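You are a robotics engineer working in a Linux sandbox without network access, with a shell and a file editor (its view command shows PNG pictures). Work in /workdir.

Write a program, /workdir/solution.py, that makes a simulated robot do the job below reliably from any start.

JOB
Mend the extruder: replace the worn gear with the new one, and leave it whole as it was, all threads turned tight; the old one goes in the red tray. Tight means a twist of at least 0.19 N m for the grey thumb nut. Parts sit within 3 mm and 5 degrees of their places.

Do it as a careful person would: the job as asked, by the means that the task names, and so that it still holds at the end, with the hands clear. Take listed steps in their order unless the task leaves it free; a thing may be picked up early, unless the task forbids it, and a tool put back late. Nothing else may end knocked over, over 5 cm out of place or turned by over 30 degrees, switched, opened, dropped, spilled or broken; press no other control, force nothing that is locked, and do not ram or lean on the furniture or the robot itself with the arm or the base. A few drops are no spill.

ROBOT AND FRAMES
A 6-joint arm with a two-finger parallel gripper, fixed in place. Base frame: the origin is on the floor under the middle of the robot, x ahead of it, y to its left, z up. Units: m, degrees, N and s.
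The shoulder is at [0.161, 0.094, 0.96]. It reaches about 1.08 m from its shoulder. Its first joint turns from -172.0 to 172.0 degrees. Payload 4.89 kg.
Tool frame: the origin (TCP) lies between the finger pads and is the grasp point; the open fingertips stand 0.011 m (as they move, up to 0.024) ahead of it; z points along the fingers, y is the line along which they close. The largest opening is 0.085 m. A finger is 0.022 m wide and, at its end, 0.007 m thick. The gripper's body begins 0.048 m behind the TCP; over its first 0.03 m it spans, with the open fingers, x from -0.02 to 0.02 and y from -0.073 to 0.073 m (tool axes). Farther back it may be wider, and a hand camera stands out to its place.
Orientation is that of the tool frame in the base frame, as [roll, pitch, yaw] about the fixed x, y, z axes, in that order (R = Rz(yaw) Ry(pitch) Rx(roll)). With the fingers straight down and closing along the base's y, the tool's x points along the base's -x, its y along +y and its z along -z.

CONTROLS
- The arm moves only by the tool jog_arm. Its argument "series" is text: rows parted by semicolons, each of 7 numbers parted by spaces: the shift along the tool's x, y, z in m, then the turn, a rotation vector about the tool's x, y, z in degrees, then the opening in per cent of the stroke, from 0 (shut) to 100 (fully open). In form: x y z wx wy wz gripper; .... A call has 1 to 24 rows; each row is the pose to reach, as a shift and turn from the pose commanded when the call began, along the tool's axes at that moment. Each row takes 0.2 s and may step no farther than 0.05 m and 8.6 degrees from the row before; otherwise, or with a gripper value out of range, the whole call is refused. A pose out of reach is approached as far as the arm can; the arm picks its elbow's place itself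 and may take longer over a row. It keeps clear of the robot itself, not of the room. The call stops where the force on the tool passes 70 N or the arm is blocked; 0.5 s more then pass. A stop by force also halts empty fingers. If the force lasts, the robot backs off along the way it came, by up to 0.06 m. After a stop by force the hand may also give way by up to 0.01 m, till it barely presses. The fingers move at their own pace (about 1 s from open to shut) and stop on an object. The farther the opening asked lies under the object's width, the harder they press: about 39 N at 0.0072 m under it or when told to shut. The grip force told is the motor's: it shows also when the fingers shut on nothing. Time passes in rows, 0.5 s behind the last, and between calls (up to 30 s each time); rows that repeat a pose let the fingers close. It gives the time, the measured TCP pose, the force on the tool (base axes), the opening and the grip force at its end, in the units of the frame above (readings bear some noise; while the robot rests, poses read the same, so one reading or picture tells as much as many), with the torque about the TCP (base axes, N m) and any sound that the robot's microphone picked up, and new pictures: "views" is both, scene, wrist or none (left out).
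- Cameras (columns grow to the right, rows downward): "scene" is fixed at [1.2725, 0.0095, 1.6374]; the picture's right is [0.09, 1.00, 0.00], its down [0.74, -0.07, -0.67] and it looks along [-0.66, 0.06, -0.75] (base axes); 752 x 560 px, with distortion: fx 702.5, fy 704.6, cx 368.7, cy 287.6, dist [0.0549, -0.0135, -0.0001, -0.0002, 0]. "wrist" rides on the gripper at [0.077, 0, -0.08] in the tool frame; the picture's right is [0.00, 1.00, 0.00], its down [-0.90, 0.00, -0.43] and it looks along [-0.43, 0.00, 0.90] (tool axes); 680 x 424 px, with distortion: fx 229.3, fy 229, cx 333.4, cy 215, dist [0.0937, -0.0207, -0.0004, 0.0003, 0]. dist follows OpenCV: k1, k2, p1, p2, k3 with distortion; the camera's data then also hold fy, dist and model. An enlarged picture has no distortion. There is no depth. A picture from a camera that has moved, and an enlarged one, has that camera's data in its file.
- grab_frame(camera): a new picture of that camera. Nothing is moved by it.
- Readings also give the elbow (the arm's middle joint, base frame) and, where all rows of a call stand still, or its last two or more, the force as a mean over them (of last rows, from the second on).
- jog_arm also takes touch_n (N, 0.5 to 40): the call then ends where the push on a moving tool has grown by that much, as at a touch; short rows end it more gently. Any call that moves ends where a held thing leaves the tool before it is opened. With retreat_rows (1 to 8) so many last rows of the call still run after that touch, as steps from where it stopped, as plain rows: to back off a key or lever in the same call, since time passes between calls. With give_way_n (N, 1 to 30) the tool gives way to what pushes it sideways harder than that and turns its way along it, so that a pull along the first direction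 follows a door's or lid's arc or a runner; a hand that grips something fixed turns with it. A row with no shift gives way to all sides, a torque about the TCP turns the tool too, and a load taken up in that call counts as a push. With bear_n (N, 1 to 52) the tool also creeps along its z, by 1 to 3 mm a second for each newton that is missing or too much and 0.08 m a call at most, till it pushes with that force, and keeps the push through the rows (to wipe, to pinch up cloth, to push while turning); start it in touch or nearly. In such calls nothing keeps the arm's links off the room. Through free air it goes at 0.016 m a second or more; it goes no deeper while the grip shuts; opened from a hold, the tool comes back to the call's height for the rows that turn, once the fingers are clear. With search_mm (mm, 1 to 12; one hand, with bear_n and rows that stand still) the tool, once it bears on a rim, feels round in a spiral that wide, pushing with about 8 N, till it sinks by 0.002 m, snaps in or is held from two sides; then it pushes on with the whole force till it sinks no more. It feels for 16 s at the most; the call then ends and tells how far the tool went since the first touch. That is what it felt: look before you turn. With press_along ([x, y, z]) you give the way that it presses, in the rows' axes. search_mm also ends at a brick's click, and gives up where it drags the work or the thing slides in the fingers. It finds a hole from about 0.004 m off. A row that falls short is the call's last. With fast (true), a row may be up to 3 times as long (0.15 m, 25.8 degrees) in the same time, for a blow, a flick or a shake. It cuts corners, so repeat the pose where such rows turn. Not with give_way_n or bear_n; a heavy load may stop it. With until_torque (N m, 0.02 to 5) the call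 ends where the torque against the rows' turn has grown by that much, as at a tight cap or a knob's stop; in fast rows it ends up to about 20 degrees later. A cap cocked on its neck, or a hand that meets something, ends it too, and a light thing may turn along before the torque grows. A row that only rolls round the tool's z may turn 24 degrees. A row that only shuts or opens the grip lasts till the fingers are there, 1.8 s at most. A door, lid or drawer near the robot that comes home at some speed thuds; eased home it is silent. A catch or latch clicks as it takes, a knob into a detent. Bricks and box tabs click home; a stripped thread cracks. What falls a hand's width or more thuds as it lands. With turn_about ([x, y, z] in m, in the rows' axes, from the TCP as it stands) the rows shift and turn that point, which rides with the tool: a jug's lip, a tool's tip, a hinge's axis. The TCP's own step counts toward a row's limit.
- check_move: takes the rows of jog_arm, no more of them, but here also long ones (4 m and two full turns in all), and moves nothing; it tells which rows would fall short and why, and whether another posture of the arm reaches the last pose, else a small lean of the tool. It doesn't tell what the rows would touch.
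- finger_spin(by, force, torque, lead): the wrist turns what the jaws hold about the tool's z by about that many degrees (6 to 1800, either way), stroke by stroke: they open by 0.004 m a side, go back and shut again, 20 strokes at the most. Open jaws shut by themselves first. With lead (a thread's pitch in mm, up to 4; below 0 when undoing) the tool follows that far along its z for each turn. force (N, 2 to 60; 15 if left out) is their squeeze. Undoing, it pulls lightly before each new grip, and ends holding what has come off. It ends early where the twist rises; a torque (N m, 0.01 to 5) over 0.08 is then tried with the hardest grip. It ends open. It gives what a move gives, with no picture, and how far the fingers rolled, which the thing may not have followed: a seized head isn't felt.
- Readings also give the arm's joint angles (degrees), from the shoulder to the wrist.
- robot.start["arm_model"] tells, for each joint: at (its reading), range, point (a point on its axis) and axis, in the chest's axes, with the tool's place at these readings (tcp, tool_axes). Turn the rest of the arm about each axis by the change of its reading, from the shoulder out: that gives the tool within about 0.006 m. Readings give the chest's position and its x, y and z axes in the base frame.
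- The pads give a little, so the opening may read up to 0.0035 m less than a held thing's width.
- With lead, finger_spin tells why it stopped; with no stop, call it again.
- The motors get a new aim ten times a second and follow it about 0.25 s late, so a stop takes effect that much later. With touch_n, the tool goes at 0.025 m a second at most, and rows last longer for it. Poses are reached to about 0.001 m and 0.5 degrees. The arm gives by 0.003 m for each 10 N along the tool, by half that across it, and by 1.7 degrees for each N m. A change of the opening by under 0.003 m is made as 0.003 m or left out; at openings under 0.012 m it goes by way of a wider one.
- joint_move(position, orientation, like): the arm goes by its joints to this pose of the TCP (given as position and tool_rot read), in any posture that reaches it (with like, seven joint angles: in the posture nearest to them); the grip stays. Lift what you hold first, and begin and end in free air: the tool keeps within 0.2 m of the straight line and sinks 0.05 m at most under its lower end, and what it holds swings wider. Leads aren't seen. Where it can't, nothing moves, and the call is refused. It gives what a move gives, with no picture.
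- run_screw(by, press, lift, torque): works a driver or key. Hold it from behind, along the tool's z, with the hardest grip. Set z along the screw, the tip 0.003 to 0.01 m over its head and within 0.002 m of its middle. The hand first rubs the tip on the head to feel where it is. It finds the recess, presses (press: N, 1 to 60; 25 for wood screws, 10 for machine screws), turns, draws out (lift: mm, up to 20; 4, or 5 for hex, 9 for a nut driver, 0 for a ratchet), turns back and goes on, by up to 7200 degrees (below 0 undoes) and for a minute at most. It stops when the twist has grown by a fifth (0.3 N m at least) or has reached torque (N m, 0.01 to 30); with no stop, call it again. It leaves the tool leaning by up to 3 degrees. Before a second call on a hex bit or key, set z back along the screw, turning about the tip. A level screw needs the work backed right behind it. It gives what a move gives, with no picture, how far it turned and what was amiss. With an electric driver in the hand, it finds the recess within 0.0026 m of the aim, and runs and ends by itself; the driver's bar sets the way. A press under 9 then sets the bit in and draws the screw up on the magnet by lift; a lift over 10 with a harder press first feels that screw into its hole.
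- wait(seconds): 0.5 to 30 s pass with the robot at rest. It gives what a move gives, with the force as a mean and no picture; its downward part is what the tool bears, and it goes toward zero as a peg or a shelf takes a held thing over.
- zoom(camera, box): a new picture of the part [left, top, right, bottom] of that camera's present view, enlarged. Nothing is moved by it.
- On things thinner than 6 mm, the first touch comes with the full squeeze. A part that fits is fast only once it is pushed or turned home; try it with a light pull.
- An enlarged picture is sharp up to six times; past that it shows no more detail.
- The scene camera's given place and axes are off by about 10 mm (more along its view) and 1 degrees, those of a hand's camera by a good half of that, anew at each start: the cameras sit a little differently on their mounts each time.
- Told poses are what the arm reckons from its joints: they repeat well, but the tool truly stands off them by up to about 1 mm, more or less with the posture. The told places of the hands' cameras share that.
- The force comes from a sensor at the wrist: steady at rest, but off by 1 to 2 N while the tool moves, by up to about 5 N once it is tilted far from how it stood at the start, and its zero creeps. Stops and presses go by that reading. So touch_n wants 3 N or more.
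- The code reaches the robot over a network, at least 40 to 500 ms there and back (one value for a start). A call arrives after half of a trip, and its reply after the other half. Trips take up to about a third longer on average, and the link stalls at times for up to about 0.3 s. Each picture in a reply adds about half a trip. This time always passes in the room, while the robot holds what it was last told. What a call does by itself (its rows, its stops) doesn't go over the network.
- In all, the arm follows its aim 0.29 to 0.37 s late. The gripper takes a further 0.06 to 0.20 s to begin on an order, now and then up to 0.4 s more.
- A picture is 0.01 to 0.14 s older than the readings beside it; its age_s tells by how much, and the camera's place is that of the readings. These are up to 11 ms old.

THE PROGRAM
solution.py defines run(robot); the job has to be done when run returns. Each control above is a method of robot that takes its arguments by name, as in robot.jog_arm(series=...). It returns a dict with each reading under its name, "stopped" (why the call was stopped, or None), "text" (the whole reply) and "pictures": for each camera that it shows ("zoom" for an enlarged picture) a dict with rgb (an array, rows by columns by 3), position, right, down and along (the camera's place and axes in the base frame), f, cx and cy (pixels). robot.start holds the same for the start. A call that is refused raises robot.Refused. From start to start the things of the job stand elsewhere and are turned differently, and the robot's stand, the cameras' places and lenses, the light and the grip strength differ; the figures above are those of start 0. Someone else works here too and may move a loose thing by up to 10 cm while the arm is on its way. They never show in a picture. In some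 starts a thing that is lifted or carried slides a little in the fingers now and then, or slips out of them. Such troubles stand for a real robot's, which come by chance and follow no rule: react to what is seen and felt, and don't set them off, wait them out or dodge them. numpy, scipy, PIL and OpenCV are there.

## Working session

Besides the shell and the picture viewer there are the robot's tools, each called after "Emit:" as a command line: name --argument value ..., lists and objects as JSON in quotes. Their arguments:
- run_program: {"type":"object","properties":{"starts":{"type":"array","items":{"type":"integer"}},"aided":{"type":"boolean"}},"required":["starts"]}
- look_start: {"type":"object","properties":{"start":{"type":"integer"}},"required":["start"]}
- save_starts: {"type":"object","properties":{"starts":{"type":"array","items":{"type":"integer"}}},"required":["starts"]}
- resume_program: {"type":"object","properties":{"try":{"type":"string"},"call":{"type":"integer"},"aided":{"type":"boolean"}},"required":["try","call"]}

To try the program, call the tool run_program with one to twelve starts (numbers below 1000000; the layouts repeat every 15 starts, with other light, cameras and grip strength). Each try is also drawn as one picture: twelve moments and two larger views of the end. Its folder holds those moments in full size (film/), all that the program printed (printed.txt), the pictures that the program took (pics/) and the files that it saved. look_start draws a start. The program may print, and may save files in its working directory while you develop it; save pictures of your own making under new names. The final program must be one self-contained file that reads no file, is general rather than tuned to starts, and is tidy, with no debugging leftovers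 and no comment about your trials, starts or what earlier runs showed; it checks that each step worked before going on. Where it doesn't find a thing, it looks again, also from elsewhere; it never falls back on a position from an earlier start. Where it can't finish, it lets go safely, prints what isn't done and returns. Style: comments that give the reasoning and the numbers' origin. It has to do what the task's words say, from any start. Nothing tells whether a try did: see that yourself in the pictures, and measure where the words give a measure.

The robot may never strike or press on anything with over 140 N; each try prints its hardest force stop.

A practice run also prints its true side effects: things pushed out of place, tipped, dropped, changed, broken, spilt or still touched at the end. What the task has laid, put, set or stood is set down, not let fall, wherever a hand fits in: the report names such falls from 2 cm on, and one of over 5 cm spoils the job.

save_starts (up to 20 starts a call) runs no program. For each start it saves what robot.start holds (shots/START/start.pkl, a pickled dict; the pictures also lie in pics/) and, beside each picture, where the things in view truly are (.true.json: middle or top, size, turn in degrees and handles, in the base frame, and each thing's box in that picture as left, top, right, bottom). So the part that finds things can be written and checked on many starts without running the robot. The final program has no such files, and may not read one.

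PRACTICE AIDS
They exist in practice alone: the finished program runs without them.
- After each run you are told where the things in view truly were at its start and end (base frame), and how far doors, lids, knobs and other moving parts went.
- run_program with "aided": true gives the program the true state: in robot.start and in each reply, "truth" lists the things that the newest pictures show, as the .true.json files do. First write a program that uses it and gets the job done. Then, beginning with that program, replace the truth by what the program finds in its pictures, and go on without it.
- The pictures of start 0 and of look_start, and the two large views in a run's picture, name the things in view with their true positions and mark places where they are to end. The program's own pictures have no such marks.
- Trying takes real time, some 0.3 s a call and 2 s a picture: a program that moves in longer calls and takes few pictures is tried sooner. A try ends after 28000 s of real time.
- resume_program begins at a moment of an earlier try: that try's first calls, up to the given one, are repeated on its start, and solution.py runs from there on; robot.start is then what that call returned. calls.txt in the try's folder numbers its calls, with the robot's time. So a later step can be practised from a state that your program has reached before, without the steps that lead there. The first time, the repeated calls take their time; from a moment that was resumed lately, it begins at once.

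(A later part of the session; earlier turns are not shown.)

View /workdir/pics/a.png

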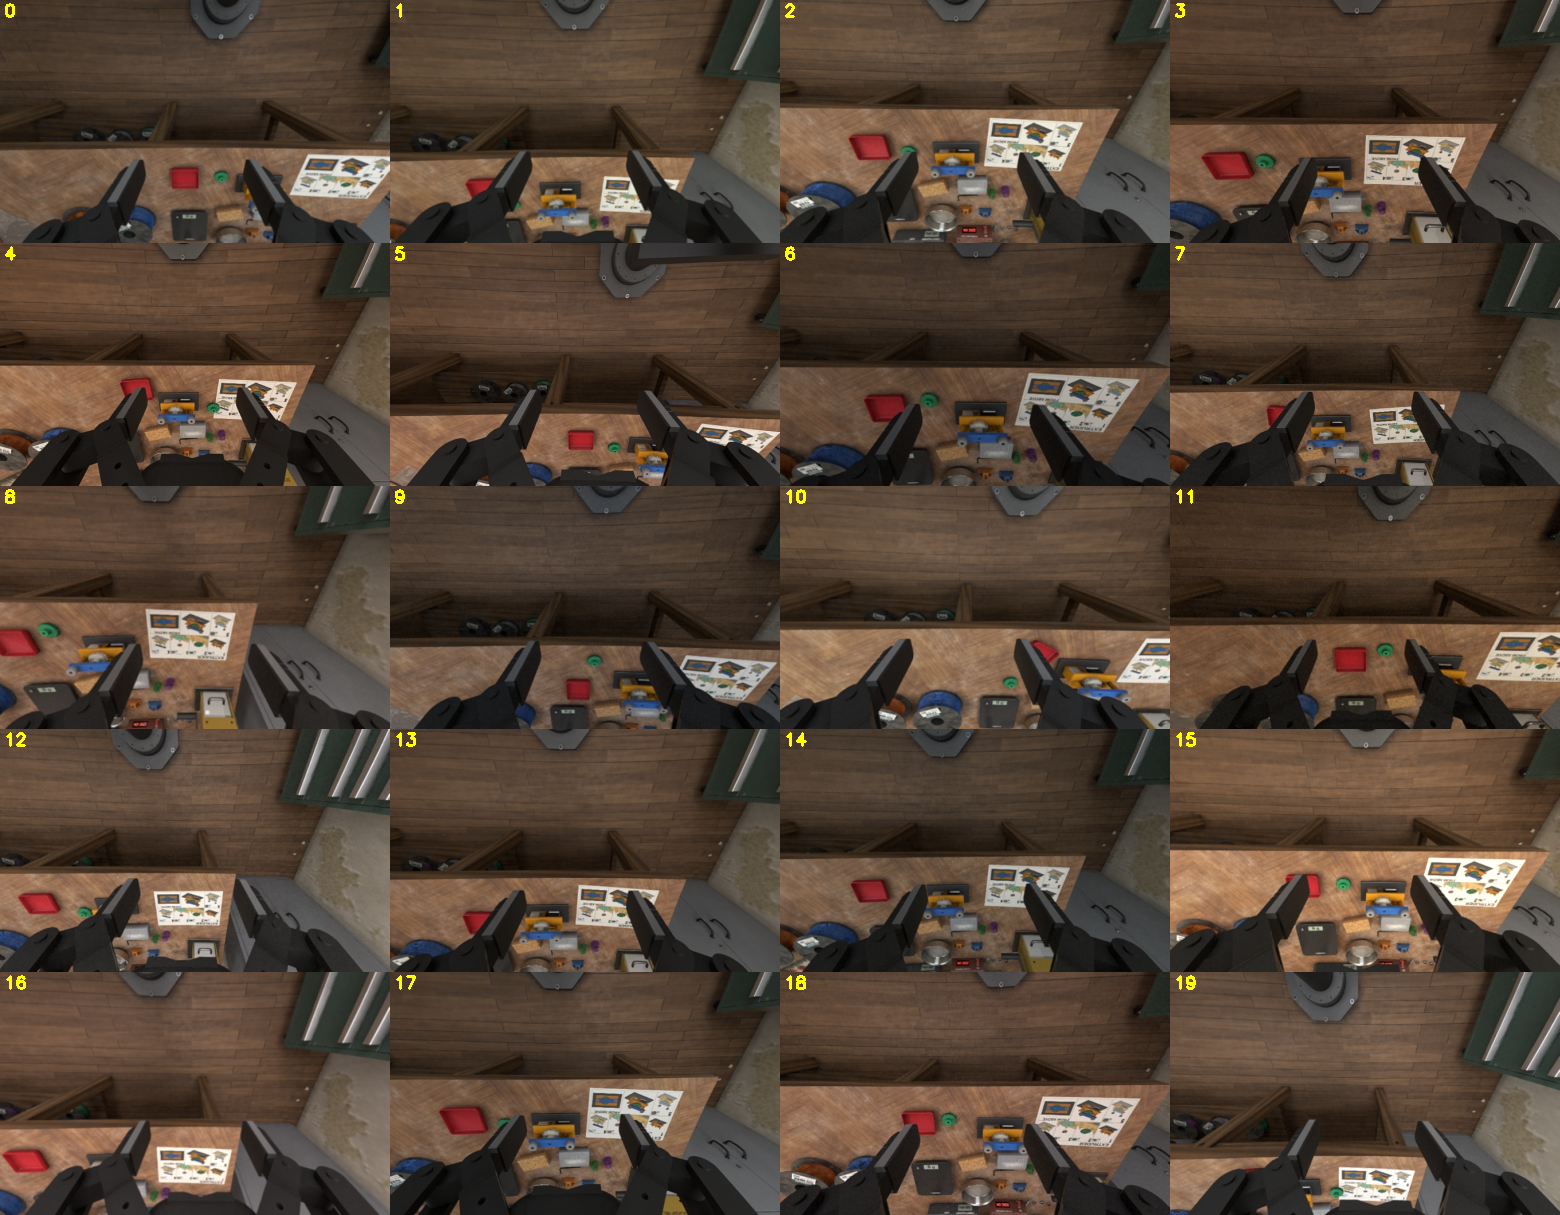

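```bash
cd /workdir; ls; ls dev runs shots | head -100; cat dev/base.py; cat dev/e6.py; cat dev/e8.py
```

```text
dev
pics
runs
shots
solution.py
start0
dev:
base.py
e1.py
e2.py
e3.py
e4.py
e5.py
e6.py
e7.py
e8.py
last.sh
ortho0.py
sheet.py

runs:
002_start0
003_start0
004_start0
005_start0
006_start0
007_start0
008_start0
008_start15
009_start0
010_start0

shots:
0
1
10
11
12
13
14
15
16
17
18
19
2
3
4
5
6
7
8
9
import numpy as np, cv2, pickle
from scipy.spatial.transform import Rotation as Rot

def Rm(rpy): return Rot.from_euler('xyz', rpy, degrees=True).as_matrix()
DOWN = np.diag([-1.,1.,-1.])
def Rz(a): return Rot.from_euler('z', a, degrees=True).as_matrix()
def Ry(a): return Rot.from_euler('y', a, degrees=True).as_matrix()
def Rx(a): return Rot.from_euler('x', a, degrees=True).as_matrix()
def tip(w): return 0.011 + np.sqrt(0.0575**2 - (0.037-(0.085-w)/2)**2) - 0.044
def pct(w): return float(np.clip(w/0.085*100, 0, 100))
KEEP = ('joint angles','elbow','chest position','chest axes','joints allow')
def show(tag, r):
    print('##', tag, ' | '.join(l for l in r['text'].split('\n') if not l.startswith(KEEP)), 'j6', r['joint angles'][6])
def truth(r, names=None):
    for t in r.get('truth', []):
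        if names is None or any(n in t['name'] for n in names): print('   T', t['name'], t.get('centre', t.get('top')), t['yaw'], t.get('tilt'))

class Arm:
    def __init__(s, robot, grip=100):
        s.r = robot; s.grip = grip; s.take(robot.start); s.sync(); s.shots = []
    def take(s, rep):
        s.last = rep
        s.p = np.array(rep['position'], float); s.R = Rm(rep['tool_rot'])
        return rep
    def sync(s): s.cp, s.cR = s.p.copy(), s.R.copy()
    def rows(s, rows, **kw):
        rep = s.take(s.r.jog_arm(series='; '.join(' '.join('%.6f'%v for v in r) for r in rows), **kw))
        if rep['stopped'] or 'bear_n' in kw or 'give_way_n' in kw: s.sync()
        else:
            s.cp = s.cp + s.cR @ np.array(rows[-1][:3]); s.cR = s.cR @ Rot.from_rotvec(rows[-1][3:6], degrees=True).as_matrix()
        return rep
    def go(s, p, R=None, grip=None, step=0.04, hold=0, **kw):
        if R is None: R = s.cR
        if grip is not None: s.grip = grip
        p = np.array(p, float)
        while True:
            d = s.cR.T @ (p - s.cp); w = Rot.from_matrix(s.cR.T @ R).as_rotvec(degrees=True)
            n = max(1, int(np.ceil(max(np.linalg.norm(d)/step, np.linalg.norm(w)/8))))
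            m = min(n, 24-hold)
            rows = [list(d*(i+1)/n)+list(w*(i+1)/n)+[s.grip] for i in range(m)]
            rows += [rows[-1]]*hold
            rep = s.rows(rows, **kw)
            if rep['stopped'] and 'touch_n' not in kw: show('STOP', rep); raise RuntimeError('stopped')
            if m == n or rep['stopped']: return rep
    def exact(s, p, R):
        p = np.array(p, float)
        s.go(p+[0,0,0.002], R)
        for k in range(6):
            e = s.p[:2]-p[:2]
            if np.linalg.norm(e) < 0.00025 and k%2==0: break
            s.sync(); s.go(p+[0,0,0.002*(k%2)], R)
            if np.linalg.norm(s.p[:2]-p[:2]) < 0.00025 and k%2==0: print('exact', k, np.round((s.p-p)*1000,2)); return s.last
        r = s.go([*s.cp[:2], p[2]]); print('exact', k, np.round((s.p-p)*1000,2)); return r
    def set(s, grip):
        s.grip = grip; return s.rows([[0]*6+[grip]]*3)
    def zoom(s, name, P, rad, names=None):
        c = s.p + s.R @ [0.077,0,-0.08]; d = s.R.T @ (np.array(P)-c)
        x, y, z = d[1], d@[-0.903,0,-0.429], d@[-0.429,0,0.903]
        x/=z; y/=z; k = 1+0.0937*(x*x+y*y)-0.0207*(x*x+y*y)**2
        u, v = 333.4+229.3*x*k, 215+229*y*k; h = max(35.5, 229*rad/z); w = h*680/424
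        box = [int(max(0,u-w)), int(max(0,v-h)), int(min(680,u+w)), int(min(424,v+h))]
        r = s.r.zoom(camera='wrist', box=box)
        s.shots.append(dict(name=name, box=box, pic=r['pictures']['zoom'], p=s.p.copy(), R=s.R.copy(), w=s.last['gripper_width'], truth=r.get('truth')))
        if names: truth(r, names)
    def save(s): pickle.dump(s.shots, open('shots.pkl','wb'))
def unscrew(a, N):
    a.go([*N, 0.96], DOWN, grip=pct(0.036))
    r = a.exact([*N, 0.921], DOWN); show('at nut', r)
    for k in range(9):
        back = 165 - a.last['joint angles'][6] if k else 150
        n = int(np.ceil(abs(back)/23.9))
        r = a.rows([[0,0,0,0,0,back*(i+1)/n,a.grip] for i in range(n)]); show('back', r)
        a.grip = 0
        n = 14; turn = -330 if k else -300; up = 0.001*abs(turn)/360
        rows = [[0]*6+[0]] + [[0,0,-up*(i+1)/n,0,0,turn*(i+1)/n,0] for i in range(n)]
        rows += [rows[-1]]*2
        r = a.rows(rows); show('undo', r)
        if k >= 4:
            r = a.rows([[0,0,-0.0008*min(5,i+1),0,0,0,0] for i in range(7)], touch_n=3); show('pull', r)
            if not r['stopped']: break
        a.grip = pct(0.036)
        r = a.rows([[0,0,0,0,0,0,a.grip]])
    else: raise RuntimeError('nut not off')
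    a.zoom('nut off', a.p-[0,0,0.012], 0.02, ['nut'])
    r = a.go(a.p+[0,0,0.02], None, step=0.005, touch_n=5); show('lift', r)
    if r['stopped']: raise RuntimeError('x')
    a.go(a.p+[0,0,0.003], DOWN)
    a.zoom('nut held', a.p-[0,0,0.012], 0.03, ['nut'])

def park(a, xy, R, w, name):
    a.go([*xy, a.p[2]], R)
    a.go([*xy, 0.835], R)
    r = a.go([*xy, 0.815], R, step=0.002, touch_n=3); show('touch', r)
    r = a.set(pct(w)); show('open', r)
    a.go([*xy, 0.86], R); a.zoom(name+' parked', [*xy,0.81], 0.04, [name])
    a.go([*xy, 0.97], R)

def lift(r):
    show('lift', r)
    if r['stopped']: raise RuntimeError('lift')

def run(robot):
    a = Arm(robot)
    E = np.array([0.82, 0.05])
    try:
        for yaw, dz in ((0,0),(90,0),(170,0),(0,0.06),(-90,0)):
            R = Rz(yaw)@DOWN
            a.go(np.array([*E, 0.96+dz]) - 0.02*R[:,0], R); a.zoom('cal', [*E,0.9], 0.07)
        unscrew(a, [0.82,-0.004]); park(a, [0.72,-0.03], DOWN, 0.04, 'nut')
        unscrew(a, [0.82,0.104]); park(a, [0.72,0.02], DOWN, 0.04, 'nut')
        R = Rz(-90)@DOWN
        a.go([*E,0.96], R, grip=pct(0.045)); a.zoom('bridge on', [*E,0.895], 0.06, ['bridge'])
        a.exact([*E,0.912], R); show('grip', a.set(0)); a.zoom('bridge gripped', [*E,0.895], 0.06, ['bridge'])
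        lift(a.go([*E,0.935], R, step=0.003, touch_n=8)); a.zoom('bridge held', a.p-[0,0,0.017], 0.06, ['bridge'])
        a.go([*E,0.96], R); a.zoom('bridge held', a.p-[0,0,0.017], 0.06, ['bridge'])
        park(a, [0.72,0.13], R, 0.045, 'bridge')
        G = np.array([0.82,0.042])
        a.go([*G,0.96], DOWN, grip=pct(0.036)); a.zoom('bare', [*E,0.887], 0.05, ['bearing'])
        a.go([*G,0.92], DOWN); a.zoom('bearing on', [*G,0.887], 0.02)
        a.exact([*G,0.905], DOWN); show('grip', a.set(0)); a.zoom('bearing gripped', [*G,0.887], 0.02, ['bearing'])
        lift(a.go([*G,0.925], DOWN, step=0.002, touch_n=8)); a.zoom('bearing held', a.p-[0,0,0.017], 0.03, ['bearing','gear'])
        a.go([*G,0.95], DOWN)
        park(a, [0.71,-0.08], DOWN, 0.036, 'bearing')
        a.go([*G,0.94], DOWN); a.zoom('worn on', [*G,0.88], 0.035, ['gear'])
        a.exact([*G,0.895], DOWN); show('grip', a.set(0)); a.zoom('gear gripped', [*G,0.88], 0.035, ['gear'])
        lift(a.go([*G,0.94], DOWN, step=0.002, touch_n=8)); a.zoom('gear held', a.p-[0,0,0.015], 0.04, ['gear'])
        a.go([*G,0.96], DOWN)
        T = [0.79,-0.245]
        a.go([*T,0.96], DOWN); a.zoom('tray', [*T,0.81], 0.08); a.go([*T,0.855], DOWN)
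        show('touch', a.go([*T,0.825], DOWN, step=0.002, touch_n=3)); a.set(pct(0.036)); a.go([*T,0.96], DOWN); a.zoom('tray', [*T,0.81], 0.08, ['gear'])
        a.go([*G,0.96], DOWN); a.zoom('empty', [*E,0.88], 0.05)
        a.go([*G,0.92], DOWN); a.zoom('empty', [*G,0.87], 0.03)
        a.go([*G,0.96], DOWN, views='both')
    finally:
        a.save()
def run(robot):
    a = Arm(robot, pct(0.036))
    E = np.array([0.82, 0.05]); G = np.array([0.8203,0.0418]); NG = np.array([0.785,-0.1])
    try:
        a.go([*NG,0.96], DOWN); a.go([*NG,0.89], DOWN); a.zoom('new', [*NG,0.82], 0.04)
        a.go([*NG,0.837], DOWN); show('grip', a.set(0)); a.zoom('new gripped', a.p-[0,0,0.015], 0.035, ['new'])
        a.go([*NG,0.95], DOWN); a.go([*G,0.95], DOWN)
        a.zoom('new held', a.p-[0,0,0.015], 0.035, ['new'])
        for yaw, off in ((0,(0,0)),(3,(0,0)),(6,(0,0)),(9,(0,0)),(12,(0,0)),(0,(0.001,0)),(0,(-0.0015,0)),(0,(0,0.0015)),(0,(0.002,0)),(0,(0,-0.0025))):
            R = Rz(yaw)@DOWN; q = G+off
            a.go([*q,0.937], R)
            print('--- yaw', yaw, 'off', off, np.round((a.p[:2]-G)*1000,2))
            r = a.go([*q,0.890], R, step=0.002, touch_n=6); show('down', r)
            a.zoom('down %d'%yaw, a.p-[0,0,0.025], 0.04, ['new','extruder'])
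            a.go([*a.p[:2],0.937], R, step=0.004)
    finally:
        a.save()
```

```bash
cd /workdir; cat dev/ortho0.py; cat dev/sheet.py; cat dev/last.sh; ls shots/0 shots/0/pics; cat shots/0/pics/*scene.true.json | head -150
```

```text
import pickle,cv2,numpy as np,json
def project(c,P):
    d=P-c['position']; x=d@c['right']; y=d@c['down']; z=d@c['along']
    x=x/z;y=y/z
    if 'dist' in c:
        k1,k2,p1,p2,k3=c['dist']; r2=x*x+y*y; s=1+k1*r2+k2*r2*r2
        x,y=x*s+2*p1*x*y+p2*(r2+2*x*x), y*s+p1*(r2+2*y*y)+2*p2*x*y
    return np.stack([c['f']*x+c['cx'],c.get('fy',c['f'])*y+c['cy']],-1)
ims=[]
for s in range(15):
    d=pickle.load(open(f'shots/{s}/start.pkl','rb'));c=d['pictures']['scene']
    X,Y=np.meshgrid(np.arange(1.2,0.55,-0.002),np.arange(0.45,-0.55,-0.002),indexing='ij')
    uv=project(c,np.stack([X,Y,np.full_like(X,0.8)],-1)).astype(np.float32)
    o=cv2.remap(c['rgb'],uv[...,0],uv[...,1],cv2.INTER_LINEAR)
    r=np.hypot(X-0.06,Y); o[abs(r-0.915)<0.0012]=(255,255,0)
    for x in (0.6,0.7,0.8,0.9,1.0): o[int((1.2-x)/0.002),::6]=255
    cv2.putText(o,str(s),(5,20),0,0.7,(255,255,255),2)
    ims.append(o)
cv2.imwrite('pics/a.png',np.vstack([np.hstack(ims[i*3:i*3+3]) for i in range(5)])[:,:,::-1])
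import sys,pickle,cv2,numpy as np
def sheet(ims,names,out,cols=3,w=510):
    h=int(w*424/680); T=[]
    for im,n in zip(ims,names):
        s=min(w/im.shape[1],h/im.shape[0]); x=cv2.resize(im,None,fx=s,fy=s,interpolation=cv2.INTER_AREA)
        t=np.zeros((h,w,3),np.uint8); t[:x.shape[0],:x.shape[1]]=x[:h,:w]
        cv2.putText(t,n,(4,16),0,0.55,(255,255,0),2); T.append(t)
    while len(T)%cols: T.append(np.zeros((h,w,3),np.uint8))
    cv2.imwrite(out,np.vstack([np.hstack(T[i:i+cols]) for i in range(0,len(T),cols)])[:,:,::-1])
if __name__=='__main__':
    S=pickle.load(open(sys.argv[1],'rb')); a,b=int(sys.argv[2]),int(sys.argv[3])
    idx=range(a,min(b,len(S)))
    sheet([S[i]['pic']['rgb'] for i in idx],['%d %s'%(i,S[i]['name']) for i in idx],sys.argv[4])
#!/bin/bash
d=$(ls -d /workdir/runs/* | tail -1); echo $d; cat $d/printed.txt | sed 's/gripper_width/w/; s/grasp_force/gf/; s/position/p/; s/tool_rot/r/; s/wrist_force/F/; s/mean force/mF/; s/torque/T/; s/the force on the tool changed by as much.*tool got/TOUCH/'
shots/0:
pics
start.pkl

shots/0/pics:
000_scene.json
000_scene.png
000_scene.true.json
000_wrist.json
000_wrist.png
000_wrist.true.json
{"time_s": 0.0, "things": [{"name": "new gear", "centre": [0.785, -0.1, 0.811], "size": [0.057, 0.057, 0.022], "yaw": -34.0, "tilt": 0, "foot_top_z": [0.8, 0.822], "box": [231, 413, 276, 455]}, {"name": "blue bridge", "centre": [0.82, 0.05, 0.891], "size": [0.136, 0.028, 0.008], "yaw": -90.0, "tilt": 0, "foot_top_z": [0.887, 0.895], "box": [313, 396, 429, 429]}, {"name": "grey thumb nut", "centre": [0.82, 0.104, 0.902], "size": [0.026, 0.026, 0.014], "yaw": -90.0, "tilt": 0, "foot_top_z": [0.895, 0.909], "box": [405, 392, 427, 417]}, {"name": "grey thumb nut", "centre": [0.82, -0.004, 0.902], "size": [0.026, 0.026, 0.014], "yaw":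 -90.0, "tilt": 0, "foot_top_z": [0.895, 0.909], "box": [313, 399, 336, 424]}, {"name": "worn gear", "centre": [0.82, 0.042, 0.869], "size": [0.057, 0.057, 0.022], "yaw": -90.0, "tilt": 0, "foot_top_z": [0.858, 0.88], "box": [341, 423, 387, 448]}, {"name": "tray", "top": [0.79, -0.245, 0.804], "size": [0.104, 0.094], "yaw": -90.0}]}
```

```bash
cd /workdir; python3 dev/sheet.py runs/009_start0/shots.pkl 0 12 pics/a.png; python3 dev/sheet.py runs/009_start0/shots.pkl 12 30 pics/b.png; python3 - <<'E'
import pickle
S=pickle.load(open('runs/009_start0/shots.pkl','rb'))
for i,s in enumerate(S): print(i,s['name'],s['box'],s['pic']['rgb'].shape,round(s['pic']['f'],1),s['p'],s['w'])
print(S[0]['pic'].keys())
E
```

```text
0 cal [162, 96, 502, 308] (423, 680, 3) 466.1 [0.8398 0.051  0.96  ] 0.0853
1 cal [162, 95, 503, 307] (423, 680, 3) 466.3 [0.82   0.0702 0.96  ] 0.0853
2 cal [164, 95, 505, 308] (423, 680, 3) 464.1 [0.8008 0.0554 0.9599] 0.0853
3 cal [208, 97, 459, 254] (423, 680, 3) 628.7 [0.8402 0.0495 1.02  ] 0.0853
4 cal [163, 95, 503, 307] (423, 680, 3) 466.3 [0.82   0.0301 0.9605] 0.0853
5 nut off [270, 235, 396, 314] (423, 680, 3) 1246.5 [ 0.8203 -0.0042  0.9321] 0.0256
6 nut held [238, 215, 428, 333] (423, 680, 3) 833.2 [ 0.8203 -0.0039  0.9549] 0.0256
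7 nut parked [234, 175, 429, 297] (423, 680, 3) 801.8 [ 0.7194 -0.0293  0.8602] 0.0408
8 nut off [270, 235, 396, 313] (423, 680, 3) 1246.5 [0.8201 0.1034 0.931 ] 0.0252
9 nut held [238, 215, 428, 333] (423, 680, 3) 833.2 [0.8195 0.1033 0.9543] 0.0252
10 nut parked [236, 174, 430, 296] (423, 680, 3) 801.3 [0.72   0.02   0.8606] 0.0404
11 bridge on [199, 141, 467, 309] (423, 680, 3) 584.3 [0.8203 0.0498 0.9599] 0.0452
12 bridge gripped [150, 155, 516, 383] (423, 680, 3) 438.6 [0.82   0.0507 0.9117] 0.0281
13 bridge held [150, 154, 516, 382] (423, 680, 3) 438.5 [0.8201 0.0507 0.9347] 0.0281
14 bridge held [150, 154, 516, 382] (423, 680, 3) 438.5 [0.8201 0.0506 0.9598] 0.0281
15 bridge parked [235, 173, 431, 295] (423, 680, 3) 801.3 [0.72   0.1292 0.8603] 0.0452
16 bare [237, 154, 450, 287] (423, 680, 3) 734.8 [0.8193 0.0423 0.9604] 0.036
17 bearing on [276, 215, 390, 286] (423, 680, 3) 1375.4 [0.8195 0.0422 0.9207] 0.036
18 bearing gripped [273, 229, 394, 305] (423, 680, 3) 1294.2 [0.82   0.0417 0.9048] 0.022
19 bearing held [242, 211, 424, 325] (423, 680, 3) 866.4 [0.8197 0.0418 0.9249] 0.022
20 bearing parked [235, 175, 431, 297] (423, 680, 3) 801.8 [ 0.7099 -0.0799  0.8598] 0.0356
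21 worn on [252, 179, 413, 279] (423, 680, 3) 974.5 [0.8196 0.0422 0.9397] 0.0356
22 gear gripped [224, 203, 440, 338] (423, 680, 3) 733.6 [0.8196 0.0422 0.8952] 0.022
23 gear held [209, 193, 456, 347] (423, 680, 3) 644.2 [0.8196 0.0419 0.9396] 0.022
24 tray [211, 110, 455, 263] (423, 680, 3) 642.9 [ 0.7907 -0.2453  0.9596] 0.022
25 tray [211, 110, 455, 262] (423, 680, 3) 646.8 [ 0.7904 -0.2447  0.9602] 0.0356
26 empty [240, 151, 447, 279] (423, 680, 3) 762.9 [0.8205 0.042  0.9605] 0.0356
27 empty [260, 189, 406, 280] (423, 680, 3) 1071.6 [0.8207 0.0418 0.9207] 0.0356
dict_keys(['position', 'right', 'down', 'along', 'f', 'cx', 'cy', 'age_s', 'rgb'])
```

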